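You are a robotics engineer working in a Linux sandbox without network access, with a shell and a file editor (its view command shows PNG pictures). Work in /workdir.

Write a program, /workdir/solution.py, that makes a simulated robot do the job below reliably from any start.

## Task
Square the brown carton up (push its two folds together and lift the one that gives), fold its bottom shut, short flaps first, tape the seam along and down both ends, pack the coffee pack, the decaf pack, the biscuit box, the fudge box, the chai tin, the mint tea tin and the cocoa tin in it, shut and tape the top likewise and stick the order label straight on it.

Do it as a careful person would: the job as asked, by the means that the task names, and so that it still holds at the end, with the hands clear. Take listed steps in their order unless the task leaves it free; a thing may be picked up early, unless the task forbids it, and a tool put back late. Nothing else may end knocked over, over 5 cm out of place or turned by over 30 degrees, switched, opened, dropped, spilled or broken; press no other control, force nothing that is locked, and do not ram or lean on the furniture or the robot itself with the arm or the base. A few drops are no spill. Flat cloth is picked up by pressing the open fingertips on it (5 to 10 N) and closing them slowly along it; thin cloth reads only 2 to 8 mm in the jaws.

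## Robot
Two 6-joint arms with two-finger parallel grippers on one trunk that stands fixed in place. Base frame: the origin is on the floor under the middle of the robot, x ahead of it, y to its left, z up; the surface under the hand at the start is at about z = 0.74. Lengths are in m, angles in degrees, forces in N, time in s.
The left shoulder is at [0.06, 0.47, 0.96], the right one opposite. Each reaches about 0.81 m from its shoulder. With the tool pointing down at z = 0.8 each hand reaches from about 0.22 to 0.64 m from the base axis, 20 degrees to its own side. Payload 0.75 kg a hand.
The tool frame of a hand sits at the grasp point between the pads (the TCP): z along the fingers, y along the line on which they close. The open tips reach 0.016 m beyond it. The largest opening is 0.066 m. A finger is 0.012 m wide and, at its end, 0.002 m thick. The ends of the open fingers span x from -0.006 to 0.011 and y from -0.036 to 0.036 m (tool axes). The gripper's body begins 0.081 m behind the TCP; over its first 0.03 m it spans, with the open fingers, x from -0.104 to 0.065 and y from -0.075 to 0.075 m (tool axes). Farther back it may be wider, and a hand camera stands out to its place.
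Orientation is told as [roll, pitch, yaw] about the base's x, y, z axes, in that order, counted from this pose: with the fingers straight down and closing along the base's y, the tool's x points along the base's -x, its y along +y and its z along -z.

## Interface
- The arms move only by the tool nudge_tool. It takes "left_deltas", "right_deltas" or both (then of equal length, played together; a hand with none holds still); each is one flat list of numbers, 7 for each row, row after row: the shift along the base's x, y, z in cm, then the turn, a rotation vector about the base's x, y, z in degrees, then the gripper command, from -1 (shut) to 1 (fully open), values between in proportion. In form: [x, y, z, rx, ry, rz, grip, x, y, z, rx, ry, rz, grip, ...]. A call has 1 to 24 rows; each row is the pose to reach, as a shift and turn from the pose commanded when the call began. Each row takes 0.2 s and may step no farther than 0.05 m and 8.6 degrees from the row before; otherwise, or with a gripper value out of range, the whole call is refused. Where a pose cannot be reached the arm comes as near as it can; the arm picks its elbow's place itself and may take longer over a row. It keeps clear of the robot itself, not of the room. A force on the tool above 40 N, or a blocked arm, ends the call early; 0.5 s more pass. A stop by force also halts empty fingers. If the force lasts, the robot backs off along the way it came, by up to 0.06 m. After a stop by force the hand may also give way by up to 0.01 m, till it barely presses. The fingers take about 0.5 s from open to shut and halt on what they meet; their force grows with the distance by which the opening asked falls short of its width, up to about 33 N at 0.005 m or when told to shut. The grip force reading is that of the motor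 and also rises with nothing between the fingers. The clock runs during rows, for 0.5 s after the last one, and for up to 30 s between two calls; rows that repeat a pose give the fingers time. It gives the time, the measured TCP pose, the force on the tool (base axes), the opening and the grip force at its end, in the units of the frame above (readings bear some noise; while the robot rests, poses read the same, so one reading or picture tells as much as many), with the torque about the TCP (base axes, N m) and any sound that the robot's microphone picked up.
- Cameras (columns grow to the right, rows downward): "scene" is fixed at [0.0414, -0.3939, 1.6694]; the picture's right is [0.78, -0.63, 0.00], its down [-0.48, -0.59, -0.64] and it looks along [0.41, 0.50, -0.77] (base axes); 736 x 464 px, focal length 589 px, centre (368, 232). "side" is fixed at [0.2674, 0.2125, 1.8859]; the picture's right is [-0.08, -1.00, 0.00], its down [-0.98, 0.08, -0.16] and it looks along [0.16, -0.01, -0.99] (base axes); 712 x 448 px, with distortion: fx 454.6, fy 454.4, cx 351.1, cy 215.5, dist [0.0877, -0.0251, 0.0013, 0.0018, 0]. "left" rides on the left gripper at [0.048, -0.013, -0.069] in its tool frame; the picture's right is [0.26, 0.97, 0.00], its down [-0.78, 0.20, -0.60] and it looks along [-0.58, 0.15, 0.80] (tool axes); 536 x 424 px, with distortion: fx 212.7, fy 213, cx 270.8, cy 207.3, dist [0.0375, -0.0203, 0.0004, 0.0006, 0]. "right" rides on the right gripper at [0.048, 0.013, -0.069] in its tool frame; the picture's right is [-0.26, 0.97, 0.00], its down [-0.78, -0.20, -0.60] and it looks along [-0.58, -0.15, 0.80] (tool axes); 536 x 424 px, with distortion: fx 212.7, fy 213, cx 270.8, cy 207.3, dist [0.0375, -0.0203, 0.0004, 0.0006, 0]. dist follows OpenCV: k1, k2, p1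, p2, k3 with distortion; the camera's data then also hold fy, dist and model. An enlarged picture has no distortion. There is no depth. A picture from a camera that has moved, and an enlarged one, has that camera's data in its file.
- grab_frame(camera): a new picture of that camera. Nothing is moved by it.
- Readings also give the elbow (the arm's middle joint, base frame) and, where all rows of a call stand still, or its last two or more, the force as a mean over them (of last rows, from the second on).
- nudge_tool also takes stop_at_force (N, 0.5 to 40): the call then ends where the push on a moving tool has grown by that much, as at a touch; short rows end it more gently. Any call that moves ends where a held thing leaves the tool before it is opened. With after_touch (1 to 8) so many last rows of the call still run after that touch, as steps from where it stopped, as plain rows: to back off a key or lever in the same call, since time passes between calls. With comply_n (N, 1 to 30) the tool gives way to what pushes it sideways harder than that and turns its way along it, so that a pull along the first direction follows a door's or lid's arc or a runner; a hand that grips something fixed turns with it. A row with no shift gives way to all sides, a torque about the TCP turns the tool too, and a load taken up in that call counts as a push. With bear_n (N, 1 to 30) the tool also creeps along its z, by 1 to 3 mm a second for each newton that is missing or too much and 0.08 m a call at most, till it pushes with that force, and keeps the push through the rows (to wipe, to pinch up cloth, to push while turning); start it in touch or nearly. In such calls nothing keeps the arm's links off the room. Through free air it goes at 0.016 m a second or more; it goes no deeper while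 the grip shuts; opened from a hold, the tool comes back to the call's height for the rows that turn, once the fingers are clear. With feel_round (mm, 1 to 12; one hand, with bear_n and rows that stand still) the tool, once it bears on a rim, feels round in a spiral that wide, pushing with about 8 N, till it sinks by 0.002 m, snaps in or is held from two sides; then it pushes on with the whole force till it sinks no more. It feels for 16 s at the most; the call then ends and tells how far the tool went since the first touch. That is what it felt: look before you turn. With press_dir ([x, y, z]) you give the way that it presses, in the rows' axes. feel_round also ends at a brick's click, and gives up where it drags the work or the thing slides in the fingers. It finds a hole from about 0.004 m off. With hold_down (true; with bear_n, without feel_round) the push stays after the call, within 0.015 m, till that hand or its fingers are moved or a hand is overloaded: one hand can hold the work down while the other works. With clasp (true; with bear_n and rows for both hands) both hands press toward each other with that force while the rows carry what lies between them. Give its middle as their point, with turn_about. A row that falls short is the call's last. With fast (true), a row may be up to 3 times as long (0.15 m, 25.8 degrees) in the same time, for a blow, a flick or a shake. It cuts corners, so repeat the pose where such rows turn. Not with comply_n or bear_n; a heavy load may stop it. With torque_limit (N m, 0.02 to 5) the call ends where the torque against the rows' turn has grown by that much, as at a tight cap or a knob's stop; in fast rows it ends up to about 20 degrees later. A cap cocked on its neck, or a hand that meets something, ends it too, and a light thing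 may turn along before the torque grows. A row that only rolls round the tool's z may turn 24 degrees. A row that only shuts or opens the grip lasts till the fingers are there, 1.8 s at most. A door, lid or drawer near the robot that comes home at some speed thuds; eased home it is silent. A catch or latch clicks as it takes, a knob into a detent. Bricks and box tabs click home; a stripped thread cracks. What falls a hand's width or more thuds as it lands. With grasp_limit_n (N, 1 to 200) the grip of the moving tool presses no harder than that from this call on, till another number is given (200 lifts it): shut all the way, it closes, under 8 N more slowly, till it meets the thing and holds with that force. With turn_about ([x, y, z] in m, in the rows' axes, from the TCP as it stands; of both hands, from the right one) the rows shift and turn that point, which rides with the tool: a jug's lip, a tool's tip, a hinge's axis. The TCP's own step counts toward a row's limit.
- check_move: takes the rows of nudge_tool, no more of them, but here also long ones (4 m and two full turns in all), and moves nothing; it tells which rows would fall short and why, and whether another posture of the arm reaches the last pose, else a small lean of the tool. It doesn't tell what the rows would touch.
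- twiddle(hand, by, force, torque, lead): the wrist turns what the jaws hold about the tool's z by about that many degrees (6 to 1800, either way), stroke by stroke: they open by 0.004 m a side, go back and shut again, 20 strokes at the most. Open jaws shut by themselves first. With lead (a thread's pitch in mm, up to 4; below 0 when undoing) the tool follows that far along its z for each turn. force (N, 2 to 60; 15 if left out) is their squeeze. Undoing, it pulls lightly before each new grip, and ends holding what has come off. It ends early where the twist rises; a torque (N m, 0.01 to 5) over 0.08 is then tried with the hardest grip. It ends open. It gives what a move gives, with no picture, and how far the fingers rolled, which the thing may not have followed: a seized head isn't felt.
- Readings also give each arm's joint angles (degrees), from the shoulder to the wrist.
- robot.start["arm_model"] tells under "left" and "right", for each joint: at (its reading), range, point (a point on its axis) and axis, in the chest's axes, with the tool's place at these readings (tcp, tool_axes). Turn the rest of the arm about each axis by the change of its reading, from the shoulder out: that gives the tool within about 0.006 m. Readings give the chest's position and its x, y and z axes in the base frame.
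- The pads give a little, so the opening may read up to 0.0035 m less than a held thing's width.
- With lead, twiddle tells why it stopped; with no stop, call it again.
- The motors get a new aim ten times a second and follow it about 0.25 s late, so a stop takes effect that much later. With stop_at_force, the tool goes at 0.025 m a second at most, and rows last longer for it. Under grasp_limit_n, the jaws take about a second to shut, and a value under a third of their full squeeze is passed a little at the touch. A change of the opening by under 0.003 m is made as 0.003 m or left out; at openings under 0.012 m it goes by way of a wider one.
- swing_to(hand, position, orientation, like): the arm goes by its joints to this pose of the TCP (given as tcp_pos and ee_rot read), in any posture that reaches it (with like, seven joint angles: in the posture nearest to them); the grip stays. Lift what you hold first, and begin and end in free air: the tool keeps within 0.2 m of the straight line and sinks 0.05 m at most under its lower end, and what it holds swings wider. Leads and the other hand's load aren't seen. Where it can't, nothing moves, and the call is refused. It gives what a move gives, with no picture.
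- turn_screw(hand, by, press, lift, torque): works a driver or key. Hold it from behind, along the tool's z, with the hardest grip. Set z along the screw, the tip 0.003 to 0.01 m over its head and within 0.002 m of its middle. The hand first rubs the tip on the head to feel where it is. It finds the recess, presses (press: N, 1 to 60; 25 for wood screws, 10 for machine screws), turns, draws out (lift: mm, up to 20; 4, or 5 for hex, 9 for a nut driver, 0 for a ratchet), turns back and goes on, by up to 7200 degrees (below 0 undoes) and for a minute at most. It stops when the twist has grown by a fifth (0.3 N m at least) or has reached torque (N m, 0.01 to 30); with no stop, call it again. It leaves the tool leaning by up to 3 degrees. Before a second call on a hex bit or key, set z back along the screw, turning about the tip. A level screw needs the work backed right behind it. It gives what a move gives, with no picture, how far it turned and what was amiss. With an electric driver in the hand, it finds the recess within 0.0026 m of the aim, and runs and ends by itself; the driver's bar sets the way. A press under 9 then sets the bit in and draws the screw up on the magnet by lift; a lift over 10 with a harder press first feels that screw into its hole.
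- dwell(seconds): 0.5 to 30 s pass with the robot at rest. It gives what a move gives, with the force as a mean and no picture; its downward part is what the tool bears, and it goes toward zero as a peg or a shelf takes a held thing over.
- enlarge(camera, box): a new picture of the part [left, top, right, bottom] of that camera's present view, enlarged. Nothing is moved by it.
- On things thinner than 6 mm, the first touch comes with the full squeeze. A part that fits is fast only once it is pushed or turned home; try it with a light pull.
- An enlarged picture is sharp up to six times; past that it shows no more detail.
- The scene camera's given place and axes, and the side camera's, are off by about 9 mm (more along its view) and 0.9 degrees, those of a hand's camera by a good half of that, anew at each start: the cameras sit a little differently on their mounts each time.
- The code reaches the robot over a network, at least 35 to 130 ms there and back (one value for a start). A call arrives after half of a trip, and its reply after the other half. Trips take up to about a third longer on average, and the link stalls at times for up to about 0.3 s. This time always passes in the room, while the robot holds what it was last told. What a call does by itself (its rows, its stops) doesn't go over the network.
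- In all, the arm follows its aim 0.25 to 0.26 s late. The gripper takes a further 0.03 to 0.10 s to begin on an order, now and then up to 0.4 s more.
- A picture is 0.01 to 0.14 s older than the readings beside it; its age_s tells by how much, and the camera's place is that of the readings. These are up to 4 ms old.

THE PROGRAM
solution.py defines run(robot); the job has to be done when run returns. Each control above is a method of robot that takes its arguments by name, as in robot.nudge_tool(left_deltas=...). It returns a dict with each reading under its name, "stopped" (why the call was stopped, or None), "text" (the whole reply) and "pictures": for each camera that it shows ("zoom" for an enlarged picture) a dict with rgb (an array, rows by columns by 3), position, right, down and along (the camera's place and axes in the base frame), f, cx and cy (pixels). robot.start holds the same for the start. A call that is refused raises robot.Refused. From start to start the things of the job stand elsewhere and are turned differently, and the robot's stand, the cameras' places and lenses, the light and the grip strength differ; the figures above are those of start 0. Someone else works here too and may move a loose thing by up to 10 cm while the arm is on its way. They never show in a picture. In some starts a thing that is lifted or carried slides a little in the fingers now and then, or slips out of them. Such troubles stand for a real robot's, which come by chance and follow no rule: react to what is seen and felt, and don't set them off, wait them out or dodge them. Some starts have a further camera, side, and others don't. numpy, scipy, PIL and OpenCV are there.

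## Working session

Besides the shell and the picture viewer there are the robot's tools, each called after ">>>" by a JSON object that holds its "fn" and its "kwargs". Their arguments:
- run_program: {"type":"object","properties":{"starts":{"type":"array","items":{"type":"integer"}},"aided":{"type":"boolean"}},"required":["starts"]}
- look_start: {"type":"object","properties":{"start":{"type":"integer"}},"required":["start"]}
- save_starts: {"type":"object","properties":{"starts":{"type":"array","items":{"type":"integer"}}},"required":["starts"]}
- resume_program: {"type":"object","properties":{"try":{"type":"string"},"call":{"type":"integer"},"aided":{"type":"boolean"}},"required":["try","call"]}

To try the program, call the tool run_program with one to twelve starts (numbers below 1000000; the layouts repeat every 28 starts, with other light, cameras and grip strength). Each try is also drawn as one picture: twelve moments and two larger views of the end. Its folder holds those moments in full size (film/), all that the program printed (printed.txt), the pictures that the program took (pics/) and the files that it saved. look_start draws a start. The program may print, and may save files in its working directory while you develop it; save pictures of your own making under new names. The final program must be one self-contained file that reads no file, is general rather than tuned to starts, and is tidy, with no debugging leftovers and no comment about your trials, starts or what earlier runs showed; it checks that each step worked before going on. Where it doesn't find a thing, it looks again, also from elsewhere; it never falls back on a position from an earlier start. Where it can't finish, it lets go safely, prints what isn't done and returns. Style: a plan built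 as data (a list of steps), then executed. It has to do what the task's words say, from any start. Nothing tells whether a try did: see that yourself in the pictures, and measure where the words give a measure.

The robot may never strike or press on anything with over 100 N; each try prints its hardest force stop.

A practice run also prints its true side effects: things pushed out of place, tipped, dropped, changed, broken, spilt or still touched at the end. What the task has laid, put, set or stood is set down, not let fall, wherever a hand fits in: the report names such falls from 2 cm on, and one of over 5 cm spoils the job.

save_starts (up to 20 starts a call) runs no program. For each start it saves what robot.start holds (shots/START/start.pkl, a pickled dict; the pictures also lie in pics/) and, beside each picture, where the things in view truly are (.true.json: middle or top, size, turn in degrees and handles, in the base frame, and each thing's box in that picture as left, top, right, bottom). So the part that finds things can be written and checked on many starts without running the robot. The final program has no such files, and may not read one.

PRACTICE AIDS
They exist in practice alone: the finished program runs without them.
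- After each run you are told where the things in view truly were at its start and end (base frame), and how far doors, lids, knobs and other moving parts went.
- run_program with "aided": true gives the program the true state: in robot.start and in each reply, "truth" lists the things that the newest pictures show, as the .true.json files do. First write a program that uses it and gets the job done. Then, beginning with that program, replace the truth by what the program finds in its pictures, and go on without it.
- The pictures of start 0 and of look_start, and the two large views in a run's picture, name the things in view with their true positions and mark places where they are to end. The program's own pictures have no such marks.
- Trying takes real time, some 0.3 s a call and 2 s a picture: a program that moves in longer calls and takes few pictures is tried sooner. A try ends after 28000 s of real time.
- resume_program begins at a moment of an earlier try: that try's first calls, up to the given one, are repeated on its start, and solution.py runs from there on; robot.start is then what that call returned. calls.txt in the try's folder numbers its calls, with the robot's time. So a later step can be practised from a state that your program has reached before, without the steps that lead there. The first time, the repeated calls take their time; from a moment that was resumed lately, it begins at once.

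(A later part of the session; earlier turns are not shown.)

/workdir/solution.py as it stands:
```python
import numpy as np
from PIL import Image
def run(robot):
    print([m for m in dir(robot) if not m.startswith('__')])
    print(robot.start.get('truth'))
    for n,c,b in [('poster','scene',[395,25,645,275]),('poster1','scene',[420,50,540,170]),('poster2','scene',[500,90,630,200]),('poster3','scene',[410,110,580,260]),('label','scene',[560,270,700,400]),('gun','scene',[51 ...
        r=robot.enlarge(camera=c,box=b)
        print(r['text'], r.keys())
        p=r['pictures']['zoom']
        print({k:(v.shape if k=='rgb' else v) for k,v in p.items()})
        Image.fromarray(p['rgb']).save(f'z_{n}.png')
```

```bash
cd /workdir; ls -R runs/003_start0; cat runs/003_start0/printed.txt | head -5 | cut -c1-1500; cat runs/003_start0/calls.txt; ls
```

```text
runs/003_start0:
calls.txt
film
film.png
pics
printed.txt
solution.py
z_gun.png
z_gun2.png
z_label.png
z_label2.png
z_poster.png
z_poster1.png
z_poster2.png
z_poster3.png

runs/003_start0/film:
00_0s.png
01_0s.png
02_0s.png
03_0s.png
04_0s.png
05_0s.png
06_2s.png
07_2s.png
08_2s.png
09_2s.png
10_2s.png
11_2s.png

runs/003_start0/pics:
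000_left.json
000_left.png
000_right.json
000_right.png
000_scene.json
000_scene.png
000_side.json
000_side.png
001_zoom.json
001_zoom.png
002_zoom.json
002_zoom.png
003_zoom.json
003_zoom.png
004_zoom.json
004_zoom.png
005_zoom.json
005_zoom.png
006_zoom.json
006_zoom.png
007_zoom.json
007_zoom.png
008_zoom.json
008_zoom.png
['Refused', '_answer', '_n', 'start']
[{'name': 'brown carton', 'centre': [0.45, 0.115, 0.742], 'size': [0.24, 0.101, 0.004], 'yaw': -90.0, 'tilt': 0, 'foot_top_z': [0.74, 0.743]}, {'name': 'coffee pack', 'centre': [0.34, 0.4, 0.757], 'size': [0.095, 0.048, 0.034], 'yaw': 113.0, 'tilt': 0, 'foot_top_z': [0.74, 0.774]}, {'name': 'brown carton inside', 'top': [0.405, 0.115, 0.828], 'size': [0.228, 0.158], 'yaw': -90.0}, {'name': 'decaf pack', 'centre': [0.501, 0.296, 0.757], 'size': [0.095, 0.048, 0.034], 'yaw': -92.0, 'tilt': 0, 'foot_top_z': [0.74, 0.774]}, {'name': 'biscuit box', 'centre': [0.618, 0.315, 0.755], 'size': [0.1, 0.045, 0.03], 'yaw': -50.0, 'tilt': 0, 'foot_top_z': [0.74, 0.77]}, {'name': 'fudge box', 'centre': [0.638, 0.139, 0.754], 'size': [0.075, 0.045, 0.028], 'yaw': 56.0, 'tilt': 0, 'foot_top_z': [0.74, 0.768]}, {'name': 'chai tin', 'centre': [0.518, 0.513, 0.758], 'size': [0.048, 0.048, 0.036], 'yaw': -165.0, 'tilt': 0, 'foot_top_z': [0.74, 0.776]}, {'name': 'mint tea tin', 'centre': [0.341, 0.506, 0.758], 'size': [0.048, 0.048, 0.036], 'yaw': -32.0, 'tilt': 0, 'foot_top_z': [0.74, 0.776]}, {'name': 'cocoa tin', 'centre': [0.457, 0.405, 0.758], 'size': [0.048, 0.048, 0.036], 'yaw': -176.0, 'tilt': 0, 'foot_top_z': [0.74, 0.776]}, {'name': 'order label', 'centre': [0.695, -0.27, 0.815], 'size': [0.076, 0.114, 0.0], 'yaw': -90.0, 'tilt': 0, 'foot_top_z': [0.814, 0.816]}, {'name': 'brown carton back bottom flap', 'centre': [0.356, -0.055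, 0.752], 'handles': [[0.321, -0.094, 0.752]], 'moves': 'tur
1.86 times; it has an f, cx and cy of its own dict_keys(['stopped', 'text', '1.86 times; it has an f, cx and cy of its own', 'truth', 'pictures'])
{'position': array([ 0.0414, -0.3939,  1.6694]), 'right': array([ 0.7763, -0.6303,  0.    ]), 'down': array([-0.4827, -0.5946, -0.643 ]), 'along': array([ 0.4053,  0.4992, -0.7659]), 'f': 1093.6, 'cx': 85.9, 'cy': 384.2, 'age_s': 0.025, 'rgb': (464, 736, 3)}
3.87 times; it has an f, cx and cy of its own dict_keys(['stopped', 'text', '3.87 times; it has an f, cx and cy of its own', 'truth', 'pictures'])
1 0.1 s enlarge
2 0.4 s enlarge
3 0.8 s enlarge
4 1.1 s enlarge
5 1.4 s enlarge
6 1.7 s enlarge
7 2.0 s enlarge
8 2.4 s enlarge
pics
runs
shots
solution.py
start0
v
```

```bash
cd /workdir; cat > mont.py <<'EOF'
import sys
from PIL import Image, ImageDraw
def mont(files,out,cols=2,scale=1.0,gain=1.0,labels=True):
    import numpy as np, os
    ims=[Image.open(f).convert('RGB') for f in files]
    if gain!=1.0: ims=[Image.fromarray((255*(np.asarray(i)/255.)**(1/gain)).astype('uint8')) for i in ims]
    if scale!=1: ims=[i.resize((int(i.width*scale),int(i.height*scale)),Image.LANCZOS) for i in ims]
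    w=max(i.width for i in ims);h=max(i.height for i in ims)
    rows=(len(ims)+cols-1)//cols
    W=Image.new('RGB',(cols*w,rows*h))
    for k,(i,f) in enumerate(zip(ims,files)):
        if labels: ImageDraw.Draw(i).text((3,3),os.path.basename(f),fill=(255,255,0))
        W.paste(i,((k%cols)*w,(k//cols)*h))
    W.save(out)
if __name__=='__main__':
    a=sys.argv
    mont(a[5:],a[1],int(a[2]),float(a[3]),float(a[4]))
EOF
R=runs/003_start0; python3 mont.py v/a.png 2 1 1.4 $R/z_poster*.png;  python3 mont.py v/b.png 2 1 1.4 $R/z_gun*.png $R/z_label*.png
```

```text
(no output)
```

View /workdir/v/a.png

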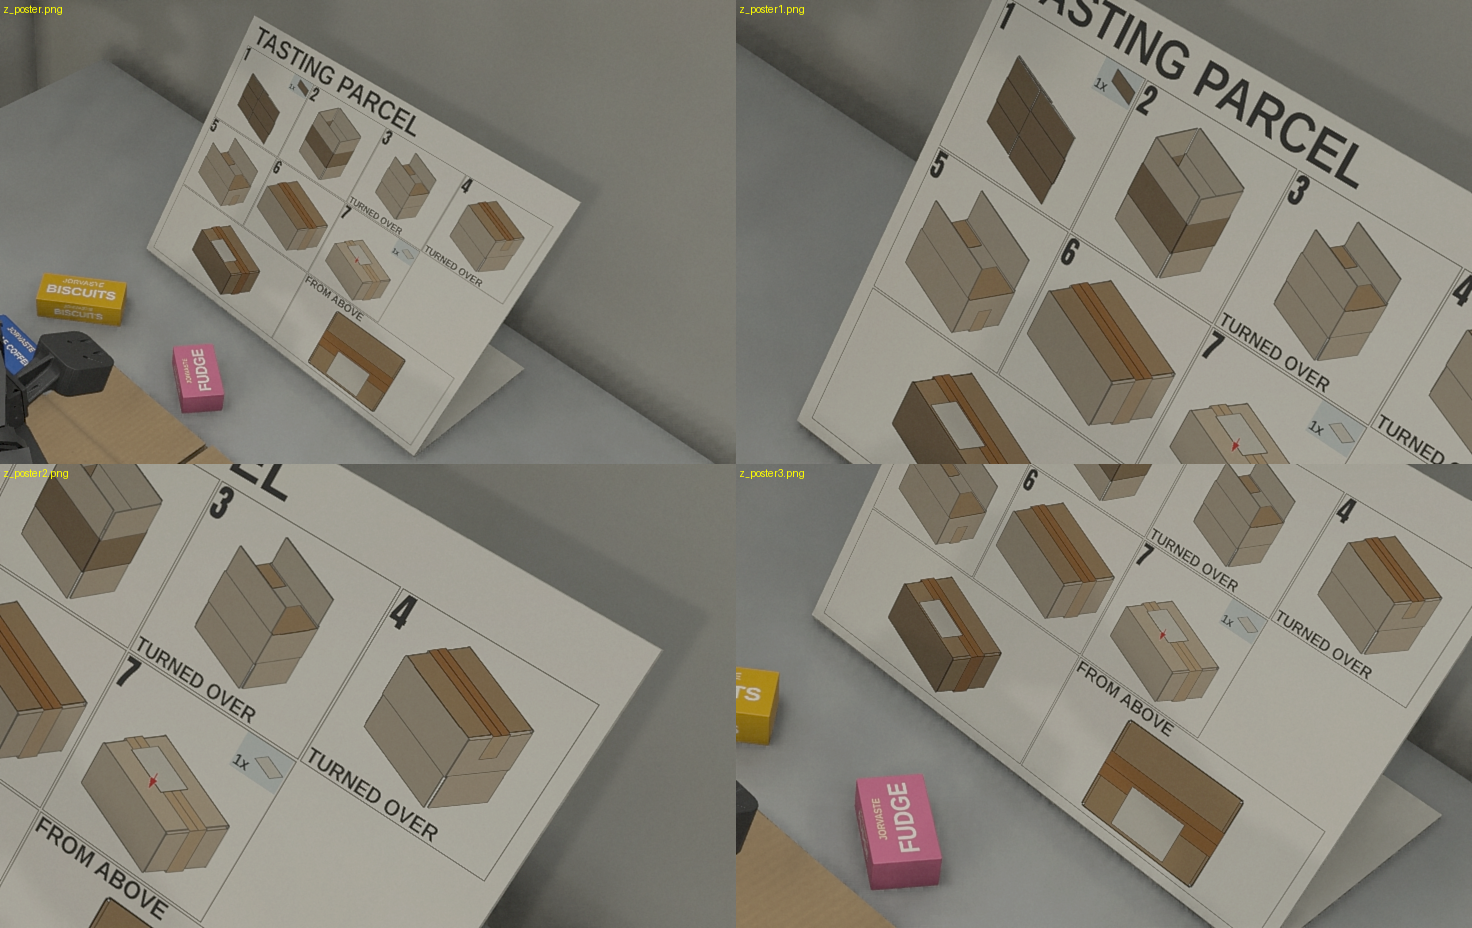

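View /workdir/v/b.png

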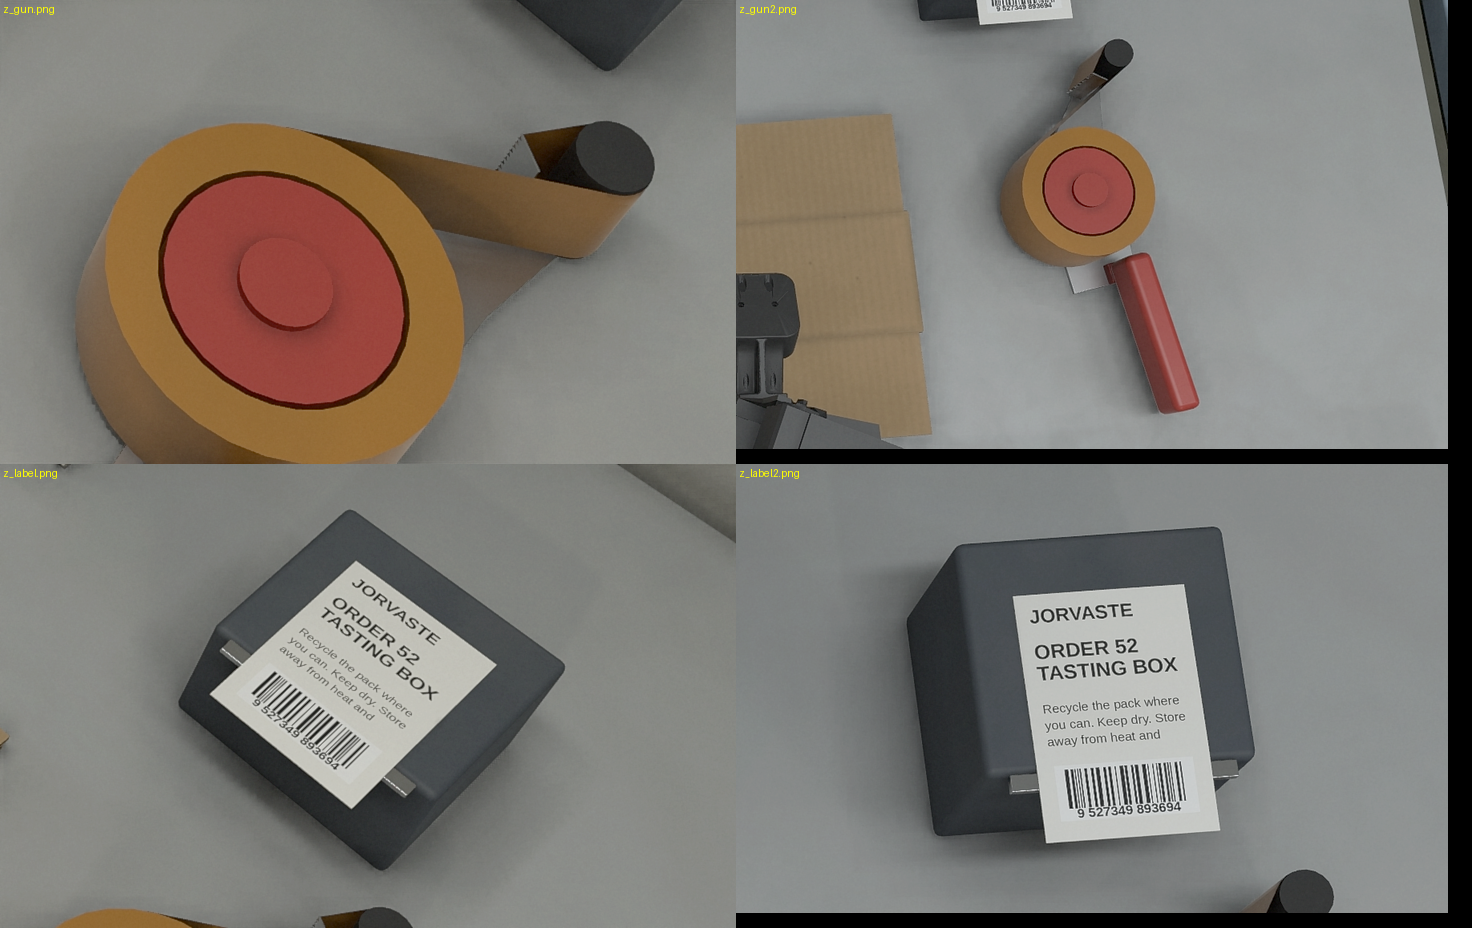

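View /workdir/runs/003_start0/film.png

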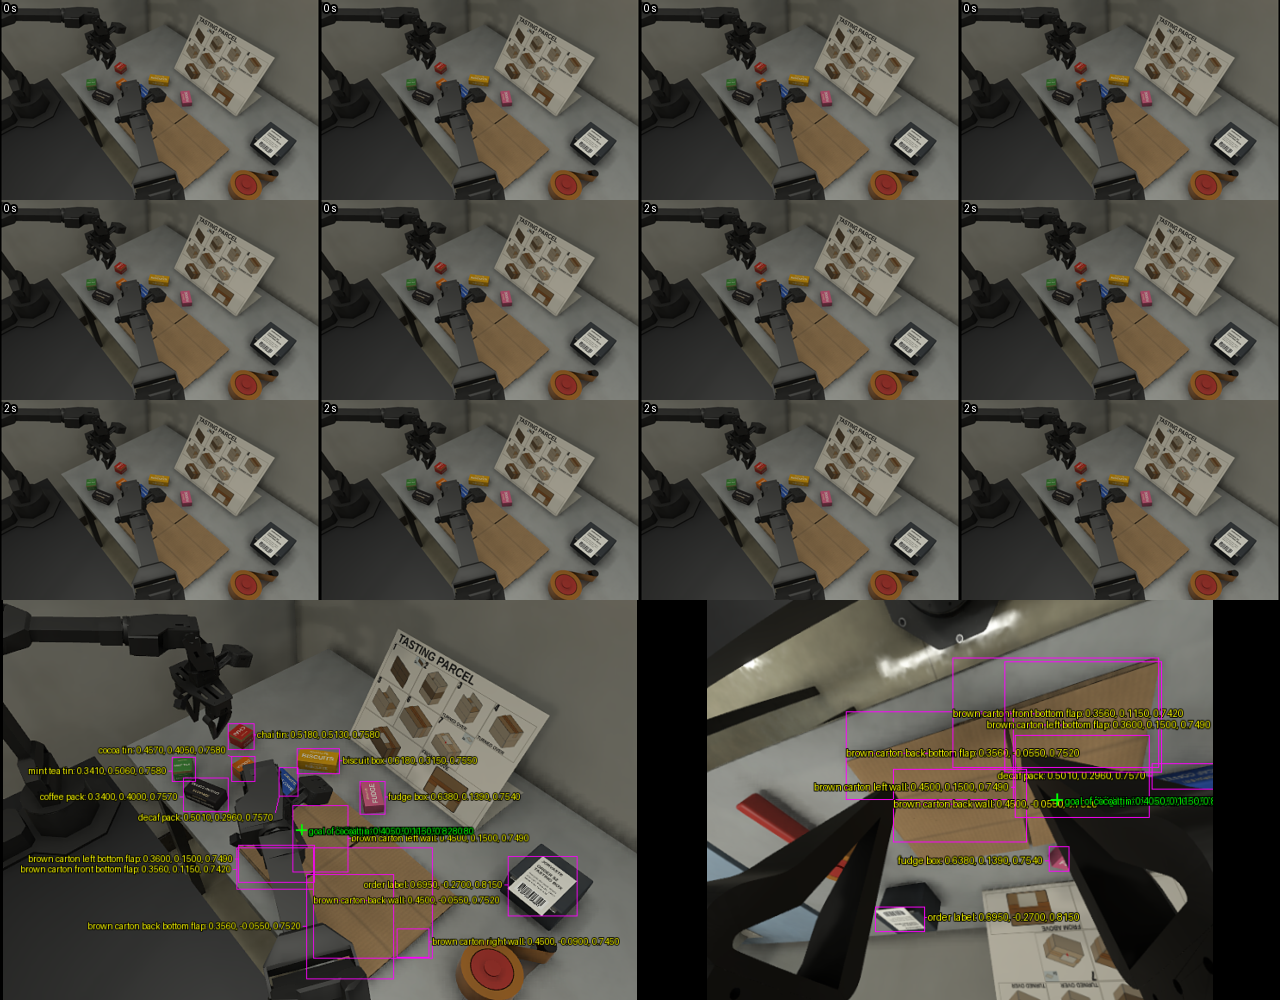

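```bash
cd /workdir; python3 -c "
from PIL import Image
print(Image.open('runs/003_start0/film/00_0s.png').size)
import json
for i in range(14):
  d={}
  for c in ['scene','side','left','right']:
    for t in json.load(open(f'shots/{i}/pics/000_{c}.true.json'))['things']:
      t.pop('box',None); d[t['name']]=t
  print(i,[ (k.replace('brown carton ',''),t['centre'],t['now']) for k,t in d.items() if 'now' in t])
import pickle,numpy as np
for i in range(14):
  s=pickle.load(open(f'shots/{i}/start.pkl','rb'))
  print(i,[(c,np.round(p['position'],2).tolist(),p['f'],p['rgb'].shape[:2]) for c,p in s['pictures'].items() if c in('scene','side')], s['pictures']['left']['f'], s['arm_model']['left']['point'][1], s['arm_model']['right']['point'][1], s['chest position'])
"
```

```text
(640, 400)
0 [('back bottom flap', [0.356, -0.055, 0.752], 0.0), ('front bottom flap', [0.356, 0.115, 0.742], 0.0), ('left bottom flap', [0.36, 0.15, 0.749], 0.0), ('back wall', [0.45, -0.055, 0.752], 178.0), ('left wall', [0.45, 0.15, 0.749], 2.0), ('right wall', [0.45, -0.09, 0.745], 2.0)]
1 [('front bottom flap', [0.316, 0.013, 0.742], 0.0), ('back bottom flap', [0.352, -0.153, 0.752], 0.0), ('left bottom flap', [0.313, 0.048, 0.749], 0.0), ('back wall', [0.443, -0.133, 0.752], 178.0), ('left wall', [0.401, 0.067, 0.749], 2.0), ('front top flap', [0.5, 0.052, 0.742], 0.0)]
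2 [('left bottom flap', [0.348, 0.017, 0.749], 0.0), ('front bottom flap', [0.344, -0.019, 0.742], 0.0), ('left wall', [0.438, 0.018, 0.749], 2.0), ('back bottom flap', [0.346, -0.188, 0.752], 0.0), ('back wall', [0.44, -0.187, 0.752], 178.0), ('left top flap', [0.528, 0.019, 0.749], 0.0)]
3 [('left wall', [0.384, -0.007, 0.749], 2.0), ('front bottom flap', [0.288, -0.038, 0.742], 0.0), ('left bottom flap', [0.294, -0.003, 0.749], 0.0), ('back wall', [0.374, -0.212, 0.752], 178.0), ('back bottom flap', [0.28, -0.208, 0.752], 0.0), ('left top flap', [0.474, -0.012, 0.749], 0.0)]
4 [('left bottom flap', [0.31, -0.05, 0.749], 0.0), ('front bottom flap', [0.306, -0.085, 0.742], 0.0), ('left wall', [0.4, -0.05, 0.749], 2.0), ('back bottom flap', [0.306, -0.255, 0.752], 0.0), ('back wall', [0.4, -0.255, 0.752], 178.0), ('left top flap', [0.49, -0.05, 0.749], 0.0)]
5 [('left bottom flap', [0.308, 0.019, 0.749], 0.0), ('front bottom flap', [0.317, -0.015, 0.742], 0.0), ('left wall', [0.391, 0.053, 0.749], 2.0), ('back bottom flap', [0.381, -0.172, 0.752], 0.0), ('left top flap', [0.474, 0.087, 0.749], 0.0), ('front top flap', [0.491, 0.056, 0.742], 0.0)]
6 [('front bottom flap', [0.406, -0.035, 0.742], 0.0), ('left bottom flap', [0.41, 0.0, 0.749], 0.0), ('back bottom flap', [0.406, -0.205, 0.752], 0.0), ('left wall', [0.5, 0.0, 0.749], 2.0), ('back wall', [0.5, -0.205, 0.752], 178.0), ('left top flap', [0.59, 0.0, 0.749], 0.0)]
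7 [('back bottom flap', [0.351, -0.102, 0.752], 0.0), ('front bottom flap', [0.339, 0.068, 0.742], 0.0), ('left bottom flap', [0.34, 0.103, 0.749], 0.0), ('back wall', [0.444, -0.095, 0.752], 178.0), ('left wall', [0.43, 0.11, 0.749], 2.0), ('back top flap', [0.538, -0.088, 0.752], 0.0)]
8 [('back wall', [0.374, -0.108, 0.752], 178.0), ('left wall', [0.362, 0.097, 0.749], 2.0), ('front bottom flap', [0.27, 0.056, 0.742], 0.0), ('left bottom flap', [0.272, 0.092, 0.749], 0.0), ('back bottom flap', [0.28, -0.113, 0.752], 0.0), ('front top flap', [0.458, 0.067, 0.742], 0.0)]
9 [('front bottom flap', [0.319, 0.02, 0.742], 0.0), ('back bottom flap', [0.318, -0.15, 0.752], 0.0), ('left bottom flap', [0.324, 0.055, 0.749], 0.0), ('right bottom flap', [0.321, -0.185, 0.745], -0.0), ('back wall', [0.411, -0.151, 0.752], 178.0), ('left wall', [0.414, 0.054, 0.749], 2.0)]
10 [('back bottom flap', [0.356, -0.055, 0.752], 0.0), ('front bottom flap', [0.356, 0.115, 0.742], 0.0), ('left bottom flap', [0.36, 0.15, 0.749], 0.0), ('back wall', [0.45, -0.055, 0.752], 178.0), ('left wall', [0.45, 0.15, 0.749], 2.0), ('back top flap', [0.544, -0.055, 0.752], 0.0)]
11 [('back bottom flap', [0.356, -0.255, 0.752], 0.0), ('back wall', [0.45, -0.255, 0.752], 178.0), ('right bottom flap', [0.36, -0.29, 0.745], -0.0), ('front bottom flap', [0.356, -0.085, 0.742], 0.0), ('right wall', [0.45, -0.29, 0.745], 2.0), ('left bottom flap', [0.36, -0.05, 0.749], 0.0)]
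12 [('left bottom flap', [0.312, -0.014, 0.749], 0.0), ('front bottom flap', [0.31, -0.05, 0.742], 0.0), ('left wall', [0.402, -0.01, 0.749], 2.0), ('back bottom flap', [0.319, -0.219, 0.752], 0.0), ('back wall', [0.412, -0.215, 0.752], 178.0), ('left top flap', [0.492, -0.005, 0.749], 0.0)]
13 [('front bottom flap', [0.356, 0.015, 0.742], 0.0), ('left bottom flap', [0.36, 0.05, 0.749], 0.0), ('back bottom flap', [0.356, -0.155, 0.752], 0.0), ('left wall', [0.45, 0.05, 0.749], 2.0), ('back wall', [0.45, -0.155, 0.752], 178.0), ('left top flap', [0.54, 0.05, 0.749], 0.0)]
0 [('scene', [0.04, -0.39, 1.67], 589.2, (464, 736)), ('side', [0.27, 0.21, 1.89], 454.6, (448, 712))] 212.7 [0.06, 0.47, 0.0] [0.06, -0.47, 0.0] [0.0, -0.0002, 0.9601]
1 [('scene', [-0.55, -0.64, 2.16], 637.4, (464, 736)), ('side', [0.45, 0.0, 1.91], 345.3, (448, 712))] 212.7 [0.06, 0.47, 0.0] [0.06, -0.47, 0.0] [0.0, -0.0, 0.9599]
2 [('scene', [0.01, -0.62, 1.94], 637.4, (464, 736)), ('side', [0.61, -0.24, 1.8], 371.2, (448, 712))] 212.7 [0.06, 0.47, 0.0] [0.06, -0.47, 0.0] [0.0001, -0.0, 0.9603]
3 [('scene', [-0.3, -0.65, 1.84], 637.4, (464, 736)), ('side', [0.24, 0.13, 1.89], 442.3, (448, 712))] 212.7 [0.06, 0.47, 0.0] [0.06, -0.47, 0.0] [-0.0001, -0.0, 0.9601]
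4 [('scene', [0.18, -0.8, 1.56], 572.6, (464, 736)), ('side', [0.46, 0.05, 2.26], 546.7, (448, 712))] 212.7 [0.06, 0.47, 0.0] [0.06, -0.47, 0.0] [0.0, 0.0001, 0.9601]
5 [('scene', [-0.02, -1.21, 1.99], 637.4, (464, 736)), ('side', [0.1, -0.19, 2.21], 612.0, (448, 712))] 212.7 [0.06, 0.47, 0.0] [0.06, -0.47, 0.0] [0.0, -0.0, 0.96]
6 [('scene', [0.1, -0.75, 2.0], 637.4, (464, 736)), ('side', [0.32, -0.05, 1.92], 584.0, (448, 712))] 212.7 [0.06, 0.47, 0.0] [0.06, -0.47, 0.0] [0.0, 0.0, 0.9601]
7 [('scene', [0.82, -0.54, 1.59], 415.8, (464, 736)), ('side', [0.21, 0.36, 1.88], 425.0, (448, 712))] 212.7 [0.06, 0.47, 0.0] [0.06, -0.47, 0.0] [0.0002, 0.0001, 0.96]
8 [('scene', [-0.03, -0.28, 1.73], 556.1, (464, 736)), ('side', [0.13, 0.33, 1.86], 596.8, (448, 712))] 212.7 [0.06, 0.47, 0.0] [0.06, -0.47, 0.0] [-0.0, 0.0, 0.9601]
9 [('scene', [0.12, -0.79, 1.41], 625.0, (464, 736)), ('side', [0.52, -0.01, 1.91], 377.4, (448, 712))] 212.7 [0.06, 0.47, 0.0] [0.06, -0.47, 0.0] [0.0, 0.0001, 0.96]
10 [('scene', [0.86, 0.72, 1.59], 585.8, (464, 736)), ('side', [0.04, -0.02, 1.84], 612.0, (448, 712))] 212.7 [0.06, 0.47, 0.0] [0.06, -0.47, 0.0] [0.0001, 0.0001, 0.96]
11 [('scene', [0.2, -0.89, 1.39], 637.4, (464, 736)), ('side', [0.28, -0.03, 1.88], 492.3, (448, 712))] 212.7 [0.06, 0.47, 0.0] [0.06, -0.47, 0.0] [-0.0001, 0.0002, 0.9602]
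12 [('scene', [0.17, -0.66, 1.58], 509.8, (464, 736)), ('side', [0.08, 0.25, 2.17], 612.0, (448, 712))] 212.7 [0.06, 0.47, 0.0] [0.06, -0.47, 0.0] [0.0001, -0.0, 0.96]
13 [('scene', [-0.1, -0.99, 2.24], 637.4, (464, 736)), ('side', [0.28, -0.02, 1.9], 571.0, (448, 712))] 212.7 [0.06, 0.47, 0.0] [0.06, -0.47, 0.0] [-0.0001, -0.0, 0.9601]
```

```bash
mkdir -p /workdir/src; cd /workdir; cat > src/core.py <<'EOF'
import math
import numpy as np
import cv2
from scipy.spatial.transform import Rotation
from scipy.optimize import least_squares

# ---------------------------------------------------------------- geometry

X, Y, Z = np.eye(3)
DOWN = np.diag([-1.0, 1.0, -1.0])


def vec(*a):
    return np.array(a, float)


def unit(v):
    v = np.asarray(v, float)
    return v / np.linalg.norm(v)


def norm(v):
    return float(np.linalg.norm(v))


def rot(axis, deg):
    return Rotation.from_rotvec(unit(axis) * math.radians(deg)).as_matrix()


def from_turn(v):
    """The rotation of a rotation vector in degrees."""
    return Rotation.from_rotvec(np.radians(v)).as_matrix()


def turn_of(R):
    """The rotation vector of a rotation, in degrees."""
    return np.degrees(Rotation.from_matrix(R).as_rotvec())


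def heading(deg):
    return vec(math.cos(math.radians(deg)), math.sin(math.radians(deg)), 0.0)


def wrap(deg, period=360.0):
    return (deg + period / 2) % period - period / 2


class Pose:
    """A rigid transform: a point and three axes (the columns of R)."""

    def __init__(self, p=(0, 0, 0), R=None):
        self.p = np.array(p, float)
        self.R = np.eye(3) if R is None else np.array(R, float)

    def __matmul__(self, other):
        if isinstance(other, Pose):
            return Pose(self.p + self.R @ other.p, self.R @ other.R)
        return np.asarray(other, float) @ self.R.T + self.p

    def inv(self):
        return Pose(-self.R.T @ self.p, self.R.T)

    def shifted(self, d):
        return Pose(self.p + d, self.R)

    def turned(self, axis, deg, about=None):
        about = self.p if about is None else about
        Q = rot(axis, deg)
        return Pose(about + Q @ (self.p - about), Q @ self.R)

    def toward(self, other, t):
        return Pose(self.p + t * (other.p - self.p), from_turn(t * turn_of(other.R @ self.R.T)) @ self.R)

    def gap(self, other):
        return norm(other.p - self.p), norm(turn_of(other.R @ self.R.T))


def tool_axes(along, closing):
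    """Tool axes with the fingers along one direction, closing as near as can be along another."""
    z = unit(along)
    y = unit(closing - z * np.dot(closing, z))
    return np.column_stack([np.cross(y, z), y, z])


# ---------------------------------------------------------------- arms

UPPER_ARM, UPPER_BEND, FOREARM, HAND = 0.3059, 11.31, 0.300, 0.200
JOINT_RANGE = np.array([[-175, 175], [-104, 70], [2, 178], [-175, 175], [-105, 126], [-175, 175]], float)


class Arm:
    """One arm: its kinematics, its last reading and the pose that it is told to hold."""

    def __init__(self, name, start):
        self.name = name
        self.side = 1.0 if name == "left" else -1.0
        self.shoulder = np.array(start["arm_model"][name]["point"][1]) + start["chest position"]
        self.read(start)
        self.aim = self.pose
        self.grip = 1.0 if self.opening > 0.06 else -1.0

    def read(self, reply):
        get = lambda key: reply[self.name + "_" + key]
        self.pose = Pose(get("tcp_pos"), Rotation.from_euler("xyz", get("ee_rot"), degrees=True).as_matrix() @ DOWN)
        self.joints = np.delete(np.array(get("joint angles"), float), 2)
        self.force = np.array(get("force"), float)
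        self.torque = np.array(get("ft_torque"), float)
        self.opening = get("opening")

    def chain(self, q):
        """The elbow, the wrist and the tool pose at these joint angles."""
        base = rot(Z, -self.side * q[0])
        elbow = self.shoulder + base @ rot(Y, q[1] + UPPER_BEND) @ Z * UPPER_ARM
        fore = base @ rot(Y, q[1] + q[2])
        wrist = elbow + fore @ Z * FOREARM
        R = fore @ rot(Z, -self.side * q[3]) @ rot(Y, q[4]) @ rot(Z, -self.side * q[5])
        return elbow, wrist, Pose(wrist + R @ Z * HAND, R)

    def postures(self, pose):
        """The two sets of joint angles (elbow up) that give a tool pose, and how far the wrist is stretched out."""
        w = pose.p - pose.R[:, 2] * HAND - self.shoulder
        span = norm(w)
        d = min(max(span, 0.05), UPPER_ARM + FOREARM - 1e-6)
        yaw = math.degrees(math.atan2(w[1], w[0]))
        lean = math.degrees(math.atan2(math.hypot(w[0], w[1]), w[2]))
        inner = math.degrees(math.acos((UPPER_ARM ** 2 + d * d - FOREARM ** 2) / (2 * UPPER_ARM * d)))
        bend = math.degrees(math.acos((d * d - UPPER_ARM ** 2 - FOREARM ** 2) / (2 * UPPER_ARM * FOREARM)))
        q1, q2 = lean - inner - UPPER_BEND, bend + UPPER_BEND
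        M = (rot(Z, yaw) @ rot(Y, q1 + q2)).T @ pose.R
        b = math.degrees(math.acos(min(1.0, max(-1.0, M[2, 2]))))
        a = math.degrees(math.atan2(M[1, 2], M[0, 2]))
        c = math.degrees(math.atan2(M[2, 1], -M[2, 0]))
        s = -self.side
        return [vec(s * yaw, q1, q2, wrap(s * a), b, wrap(s * c)),
                vec(s * yaw, q1, q2, wrap(s * a + 180), -b, wrap(s * c + 180))], span
EOF
cat > t1.py <<'EOF'
import sys,pickle; sys.path.insert(0,'src')
from core import *
for i in range(3):
    s=pickle.load(open(f'shots/{i}/start.pkl','rb'))
    for n in ('left','right'):
        a=Arm(n,s)
        e,w,P=a.chain(a.joints)
        print(n,a.joints,np.round(P.gap(a.pose),4),np.round(e,4),s[n+'_elbow'],np.round(a.postures(a.pose)[0][0],1))
EOF
python3 t1.py
```

```text
left [ 2.310e+01 -5.200e+00  1.066e+02  1.000e-01  7.930e+01  2.290e+01] [0.0009 0.0833] [0.0899 0.457  1.2643] [0.09, 0.4571, 1.2641] [ 2.300e+01 -5.300e+00  1.067e+02  1.000e-01  7.930e+01  2.290e+01]
right [65.9 45.8 40.2  0.1 95.1 65.6] [0.001  0.1285] [ 0.1649 -0.2357  1.1262] [0.1651, -0.236, 1.1271] [65.9 45.7 40.3  0.1 95.1 65.7]
left [ 23.  -12.6 113.5   0.   79.9  22.9] [0.0007 0.0387] [0.0537 0.4727 1.2657] [0.053, 0.473, 1.2659] [ 23.1 -12.8 113.6  -0.   79.9  22.9]
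right [55.6 34.7 46.5  0.  99.8 55.3] [0.0006 0.0381] [ 0.1843 -0.2884  1.1724] [0.1841, -0.2891, 1.1731] [55.6 34.6 46.6  0.  99.8 55.3]
left [21.6 10.5 84.5  0.1 86.  21.4] [0.0006 0.1154] [0.1658 0.4282 1.2443] [0.1651, 0.428, 1.2439] [21.6 10.4 84.6  0.1 86.  21.5]
right [56.2 36.  52.1  0.  92.9 55.9] [0.0006 0.0821] [ 0.1852 -0.2832  1.1677] [0.185, -0.2829, 1.1678] [56.2 36.  52.  -0.  93.  55.9]
```

```bash
cd /workdir; cat > src/rig.py <<'EOF'
# ---------------------------------------------------------------- cameras


class View:
    """A picture with the camera that took it."""

    def __init__(self, data):
        self.rgb = np.ascontiguousarray(data["rgb"])
        R = np.column_stack([data["right"], data["down"], data["along"]])
        self.pose = Pose(data["position"], Rotation.from_matrix(R).as_matrix())
        self.K = np.array([[data["f"], 0, data["cx"]], [0, data.get("fy", data["f"]), data["cy"]], [0, 0, 1.0]])
        self.dist = np.array(data.get("dist", np.zeros(5)), float)

    def project(self, points, pose=None):
        c = (pose or self.pose).inv() @ np.atleast_2d(points)
        depth = np.maximum(c[:, 2], 1e-3)
        x, y = c[:, 0] / depth, c[:, 1] / depth
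        k1, k2, p1, p2, k3 = self.dist
        r2 = np.minimum(x * x + y * y, 3.0)
        g = 1 + r2 * (k1 + r2 * (k2 + r2 * k3))
        u = x * g + 2 * p1 * x * y + p2 * (r2 + 2 * x * x)
        v = y * g + 2 * p2 * x * y + p1 * (r2 + 2 * y * y)
        return np.column_stack([u * self.K[0, 0] + self.K[0, 2], v * self.K[1, 1] + self.K[1, 2]])

    def rays(self, pixels):
        px = np.asarray(pixels, float).reshape(-1, 1, 2)
        n = cv2.undistortPoints(px, self.K, self.dist).reshape(-1, 2)
        d = np.column_stack([n, np.ones(len(n))]) @ self.pose.R.T
        return d / np.linalg.norm(d, axis=1, keepdims=True)

    def on_level(self, pixels, z):
        d = self.rays(pixels)
        return self.pose.p + d * ((z - self.pose.p[2]) / d[:, 2])[:, None]


# ---------------------------------------------------------------- moving

ROW_TIME, MOST_ROWS = 0.2, 24


class Rig:
    """Moves the two arms along paths of absolute poses."""

    def __init__(self, robot):
        self.robot = robot
        self.left, self.right = Arm("left", robot.start), Arm("right", robot.start)
        self.arms = [self.left, self.right]
        self.reply = robot.start

    def take(self, reply):
        self.reply = reply
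        for arm in self.arms:
            arm.read(reply)
        if reply.get("stopped"):
            for arm in self.arms:
                arm.aim = arm.pose
        return reply.get("stopped")

    def play(self, rows, **options):
        """Plays {arm: [(pose, grip), ...]}; gives the reason if it was stopped."""
        count = max(len(r) for r in rows.values())
        calls = -(-count // MOST_ROWS)
        size = -(-count // calls)
        for first in range(0, count, size):
            args = dict(options)
            for arm, own in rows.items():
                own = (own + [own[-1]] * count)[first:min(first + size, count)]
                args[arm.name + "_deltas"] = [float(v) for pose, grip in own for v in
                                              (*(100 * (pose.p - arm.aim.p)), *turn_of(pose.R @ arm.aim.R.T), grip)]
                arm.aim, arm.grip = own[-1]
            stopped = self.take(self.robot.nudge_tool(**args))
            if stopped:
                return stopped
        return None

    def follow(self, paths, speed=0.2, spin=40.0, grips=None, hold=0, **options):
        """Moves arms in step through {arm: [pose, ...]}, at so many m/s and degrees/s at most."""
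        rows = {arm: [] for arm in paths}
        legs = max(len(p) for p in paths.values())
        way = {arm: [arm.aim] + list(p) + [p[-1]] * (legs - len(p)) for arm, p in paths.items()}
        lengths = [max(max(w[k].gap(w[k + 1])[0] / (speed * ROW_TIME), w[k].gap(w[k + 1])[1] / (spin * ROW_TIME))
                       for w in way.values()) for k in range(legs)]
        for k, length in enumerate(lengths):
            n = max(1, math.ceil(length - 1e-6))
            for arm, w in way.items():
                grip = (grips or {}).get(arm, arm.grip)
                rows[arm] += [(w[k].toward(w[k + 1], (i + 1) / n), grip) for i in range(n)]
        for r in rows.values():
            r += [r[-1]] * hold
        return self.play(rows, **options)

    def move(self, arm, *poses, grip=None, **options):
        return self.follow({arm: poses}, grips={} if grip is None else {arm: grip}, **options)

    def look(self, camera):
        self.shot = self.robot.grab_frame(camera=camera)
        return View(self.shot["pictures"][camera])
EOF
cat > src/dev.py <<'EOF'
import time, json, pickle
from PIL import Image
np.set_printoptions(precision=4, suppress=True, linewidth=200)
def st(rig, tag=''):
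    s = '%s t=%.1f' % (tag, rig.reply.get('time', -1))
    for a in rig.arms:
        s += ' | %s p%s e(mm)%s er%s F%s o%.1f' % (a.name[0], np.round(a.pose.p, 3), np.round(1000*(a.pose.p - a.aim.p)), np.round(turn_of(a.pose.R @ a.aim.R.T), 1), np.round(a.force), 1000*a.opening)
    if rig.reply.get('stopped'): s += ' STOP ' + str(rig.reply['stopped'])
    print(s)
def truth(rig):
    return {t['name']: t for t in (rig.shot.get('truth') or [])}
def snap(rig, cam, name, box=None):
    r = rig.robot.enlarge(camera=cam, box=[int(b) for b in box]) if box is not None else rig.robot.grab_frame(camera=cam)
    rig.shot = r
    p = r['pictures']['zoom' if box is not None else cam]
    Image.fromarray(p['rgb']).save(name + '.png')
    pickle.dump(dict(pic=p, truth=r.get('truth'), arms={a.name: (a.pose.p, a.pose.R, a.joints, a.opening) for a in rig.arms}), open(name + '.pkl', 'wb'))
    return View(p)
def zoom(rig, cam, name, at, size):
    v = View(rig.robot.start['pictures'][cam]) if cam in rig.robot.start.get('pictures', {}) else getattr(rig, '_v' + cam, None)
    if v is None:
        v = rig.look(cam); setattr(rig, '_v' + cam, v)
    c = v.project(at)[0]; h = size / 2 * v.K[0, 0] / norm(v.pose.p - at)
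    H, W = v.rgb.shape[:2]
    return snap(rig, cam, name, [max(0, c[0] - h * 1.5), max(0, c[1] - h), min(W, c[0] + h * 1.5), min(H, c[1] + h)])
EOF
cat > build.sh <<'EOF'
#!/bin/bash
# build.sh file... : concatenates src files into solution.py
cd /workdir; for f in "$@"; do cat src/$f.py; echo; echo; done > solution.py; python3 -m py_compile solution.py
EOF
chmod +x build.sh
cat > src/exp.py <<'EOF'
def run(robot):
    rig = Rig(robot); L, R = rig.arms
    t=time.time()
    rig.follow({L:[Pose((0.35,0.5,1.05),DOWN)], R:[Pose((0.35,-0.3,1.0),DOWN)]})
    print(time.time()-t, rig.reply['text'], list(rig.reply.get('pictures',{}).keys()))
    st(rig)
    for i in range(2):
        t=time.time(); rig.take(robot.dwell(seconds=0.5)); st(rig,'dwell'); print(time.time()-t)
    for d in (0.002,0.002,0.002,0.002,-0.002,-0.002,-0.002,-0.002):
        t=time.time(); rig.move(R,R.aim.shifted(vec(d,0,0))); st(rig,'x %.1f'%(time.time()-t))
    for d in (0.003,0.003,0.003,0.003,-0.003,-0.003,-0.003,-0.003):
        rig.move(R,R.aim.shifted(vec(0,0,d))); st(rig,'z')
    t=time.time(); snap(rig,'right','a0'); print('pic',time.time()-t)
    t=time.time(); snap(rig,'scene','a1'); print('pic',time.time()-t)
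    rig.move(R,Pose((0.50,-0.3,0.88),DOWN)); st(rig); snap(rig,'right','a2')
    rig.move(R,Pose((0.56,-0.2,0.85),rot(Z,-90)@DOWN)); st(rig); snap(rig,'right','a3')
    snap(rig,'right','a4',[130,60,410,280])
    rig.move(R,Pose((0.45,-0.42,0.86),rot(Z,60)@DOWN).shifted(0.05*Z), Pose((0.5,-0.42,0.83),rot(Z,60)@DOWN)); st(rig); snap(rig,'right','a5')
    snap(rig,'right','a6',[130,60,410,280])
    snap(rig,'side','a7'); 
    print(rig.reply['text'])
EOF
./build.sh core rig dev exp
```

```text
(no output)
```

>>> {"fn": "run_program", "kwargs": {"starts": [0], "aided": true}}

```text
start 0: the program ran to its end; ended at 30 s after 30 calls; force stops 0; side effects: none; picture: runs/004_start0/film.png
truly, at the start (base frame, m): brown carton middle [0.45, 0.115, 0.742], turned -90.0 degrees; coffee pack middle [0.34, 0.4, 0.757], turned 113.0 degrees; brown carton inside top [0.405, 0.115, 0.828], turned -90.0 degrees; decaf pack middle [0.501, 0.296, 0.757], turned -92.0 degrees; biscuit box middle [0.618, 0.315, 0.755], turned -50.0 degrees; fudge box middle [0.638, 0.139, 0.754], turned 56.0 degrees; chai tin middle [0.518, 0.513, 0.758], turned -165.0 degrees; mint tea tin middle [0.341, 0.506, 0.758], turned -32.0 degrees; cocoa tin middle [0.457, 0.405, 0.758], turned -176.0 degrees; order label middle [0.695, -0.27, 0.815], turned -90.0 degrees; brown carton back bottom flap middle [0.356, -0.055, 0.752], turned to 0.0 degrees (shut 90.0, open 0.0); brown carton front bottom flap middle [0.356, 0.115, 0.742], turned to 0.0 degrees (shut 90.0, open 0.0); brown carton left bottom flap middle [0.36, 0.15, 0.749], turned to 0.0 degrees (shut 90.0, open 0.0); brown carton back wall middle [0.45, -0.055, 0.752], turned to 178.0 degrees (shut 90.0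, open 0.0); brown carton left wall middle [0.45, 0.15, 0.749], turned to 2.0 degrees (shut 90.0, open 0.0); brown carton right wall middle [0.45, -0.09, 0.745], turned to 2.0 degrees (shut 90.0, open 0.0)
truly, at the end (base frame, m): brown carton middle [0.45, 0.115, 0.742], turned -90.0 degrees; coffee pack middle [0.34, 0.4, 0.757], turned 113.0 degrees; brown carton inside top [0.405, 0.115, 0.828], turned -90.0 degrees; decaf pack middle [0.501, 0.296, 0.757], turned -92.0 degrees; biscuit box middle [0.618, 0.315, 0.755], turned -50.0 degrees; fudge box middle [0.638, 0.139, 0.754], turned 56.0 degrees; chai tin middle [0.518, 0.513, 0.758], turned -165.0 degrees; mint tea tin middle [0.341, 0.506, 0.758], turned -32.0 degrees; cocoa tin middle [0.457, 0.405, 0.758], turned -176.0 degrees; order label middle [0.695, -0.27, 0.815], turned -90.0 degrees; red tape gun middle [0.464, -0.326, 0.769], turned 10.0 degrees; label feeder middle [0.721, -0.27, 0.777], turned -90.0 degrees; brown carton right wall middle [0.45, -0.09, 0.745], turned to 2.0 degrees (shut 90.0, open 0.0); brown carton right top flap middle [0.54, -0.09, 0.745], turned to -0.0 degrees (shut 90.0, open 0.0); brown carton right bottom flap middle [0.36, -0.09, 0.745], turned to -0.0 degrees (shut 90.0, open 0.0); brown carton back wall middle [0.45, -0.055, 0.752], turned to 178.0 degrees (shut 90.0, open 0.0)
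truly, parts that move: brown carton back bottom flap turns from 90 (shut) to 0 (open) degrees: 0 at the start, 0 to 0 on the way, 0 at the end; brown carton front bottom flap turns from 90 (shut) to 0 (open) degrees: 0 at the start, 0 to 0 on the way, 0 at the end; brown carton left bottom flap turns from 90 (shut) to 0 (open) degrees: 0 at the start, 0 to 0 on the way, 0 at the end; brown carton back wall turns from 90 (shut) to 0 (open) degrees: 178 at the start, 178 to 178 on the way, 178 at the end; brown carton left wall turns from 90 (shut) to 0 (open) degrees: 2 at the start, 2 to 2 on the way, 2 at the end; brown carton right wall turns from 90 (shut) to 0 (open) degrees: 2 at the start, 2 to 2 on the way, 2 at the end; brown carton back top flap turns from 90 (shut) to 0 (open) degrees: 0 at the start, 0 to 0 on the way, 0 at the end; brown carton right bottom flap turns from 90 (shut) to 0 (open) degrees: -0 at the start, -0 to -0 on the way, -0 at the end
.4  0.6  0.1] F[ 2.  0. -3.] o65.9 | r p[ 0.35  -0.299  1.006] e(mm)[0. 1. 1.] er[ 0.4  0.7 -0.1] F[ 2.  1. -2.] o65.9
z t=13.9 | l p[0.351 0.499 1.047] e(mm)[ 1. -1. -3.] er[-0.4  0.6  0.1] F[ 2. -0. -1.] o65.9 | r p[ 0.349 -0.3    1.008] e(mm)[-1. -0. -1.] er[ 0.3  1.  -0.1] F[ 2.  1. -4.] o65.9
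z t=14.7 | l p[0.351 0.499 1.047] e(mm)[ 1. -1. -3.] er[-0.4  0.6  0.1] F[ 1. -1. -1.] o65.9 | r p[ 0.35  -0.3    1.011] e(mm)[-0.  0. -1.] er[ 0.3  1.  -0.1] F[ 2. -0. -4.] o65.9
z t=15.5 | l p[0.351 0.499 1.047] e(mm)[ 1. -1. -3.] er[-0.4  0.6  0.1] F[ 1. -0. -1.] o65.9 | r p[ 0.35  -0.3    1.011] e(mm)[-0.  0.  2.] er[ 0.3  0.9 -0. ] F[ 2.  1. -1.] o65.9
z t=16.3 | l p[0.351 0.499 1.047] e(mm)[ 1. -1. -3.] er[-0.4  0.5  0.1] F[ 1. -0. -1.] o65.9 | r p[ 0.351 -0.299  1.01 ] e(mm)[1. 1. 4.] er[ 0.6  0.5 -0.1] F[5. 2. 2.] o65.9
z t=17.1 | l p[0.351 0.499 1.047] e(mm)[ 1. -1. -3.] er[-0.4  0.5  0.1] F[ 1.  0. -1.] o65.9 | r p[ 0.351 -0.299  1.008] e(mm)[1. 1. 5.] er[ 0.6  0.4 -0.1] F[4. 2. 1.] o65.9
z t=18.0 | l p[0.351 0.499 1.048] e(mm)[ 1. -1. -2.] er[-0.4  0.5  0.1] F[ 1.  0. -1.] o65.9 | r p[ 0.351 -0.299  1.007] e(mm)[1. 1. 7.] er[ 0.7  0.3 -0.1] F[4. 1. 1.] o65.9
pic 0.8566842079162598
pic 0.9193058013916016
 t=20.2 | l p[0.351 0.499 1.048] e(mm)[ 1. -1. -2.] er[-0.4  0.5  0.1] F[ 1. -0. -1.] o65.9 | r p[ 0.496 -0.299  0.883] e(mm)[-4.  1.  3.] er[ 0.7  0.7 -0. ] F[-6. -3.  0.] o65.9
 t=23.5 | l p[0.351 0.499 1.048] e(mm)[ 1. -1. -2.] er[-0.4  0.4  0.1] F[ 2. -1. -1.] o65.9 | r p[ 0.558 -0.202  0.854] e(mm)[-2. -2.  4.] er[-0.8 -0.3  0.2] F[-12.  -6.  -1.] o65.9
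 t=29.1 | l p[0.351 0.499 1.048] e(mm)[ 1. -1. -2.] er[-0.4  0.4  0.1] F[ 2. -0. -0.] o65.9 | r p[ 0.493 -0.418  0.836] e(mm)[-7.  3.  6.] er[ 0.8  2.1 -0. ] F[-5. -1.  1.] o65.9
time: 29.1
left_tcp_pos: [0.3513, 0.4988, 1.0485]
left_ee_rot: [-0.4, 0.4, 0.1]
left_force: [1.5, -0.3, -0.5]
left_ft_torque: [0.03, -0.03, 0.04]
left_opening: 0.0659
left_grasp_force: 0.1
left_joint angles: [-5.9, -12.2, 0.0, 105.6, 0.4, 87.1, -5.8]
left_elbow: [0.055, 0.469, 1.266]
right_tcp_pos: [0.4932, -0.4175, 0.836]
right_ee_rot: [2.2, 0.4, 60.0]
right_force: [-4.9, -0.6, 1.1]
right_ft_torque: [0.0, 0.23, 0.0]
right_opening: 0.0659
right_grasp_force: 0.1
right_joint angles: [6.4, 27.5, 0.0, 95.3, 1.2, 59.2, -54.3]
right_elbow: [0.2498, -0.4491, 1.198]
right joints allow a turn about the tool's z of: [230.0, -120.0]
chest position: [0.0, -0.0002, 0.9601]
chest axes: [[1.0, 0.0, 0.0], [0.0, 1.0, 0.0], [0.0, 0.0, 1.0]]
```

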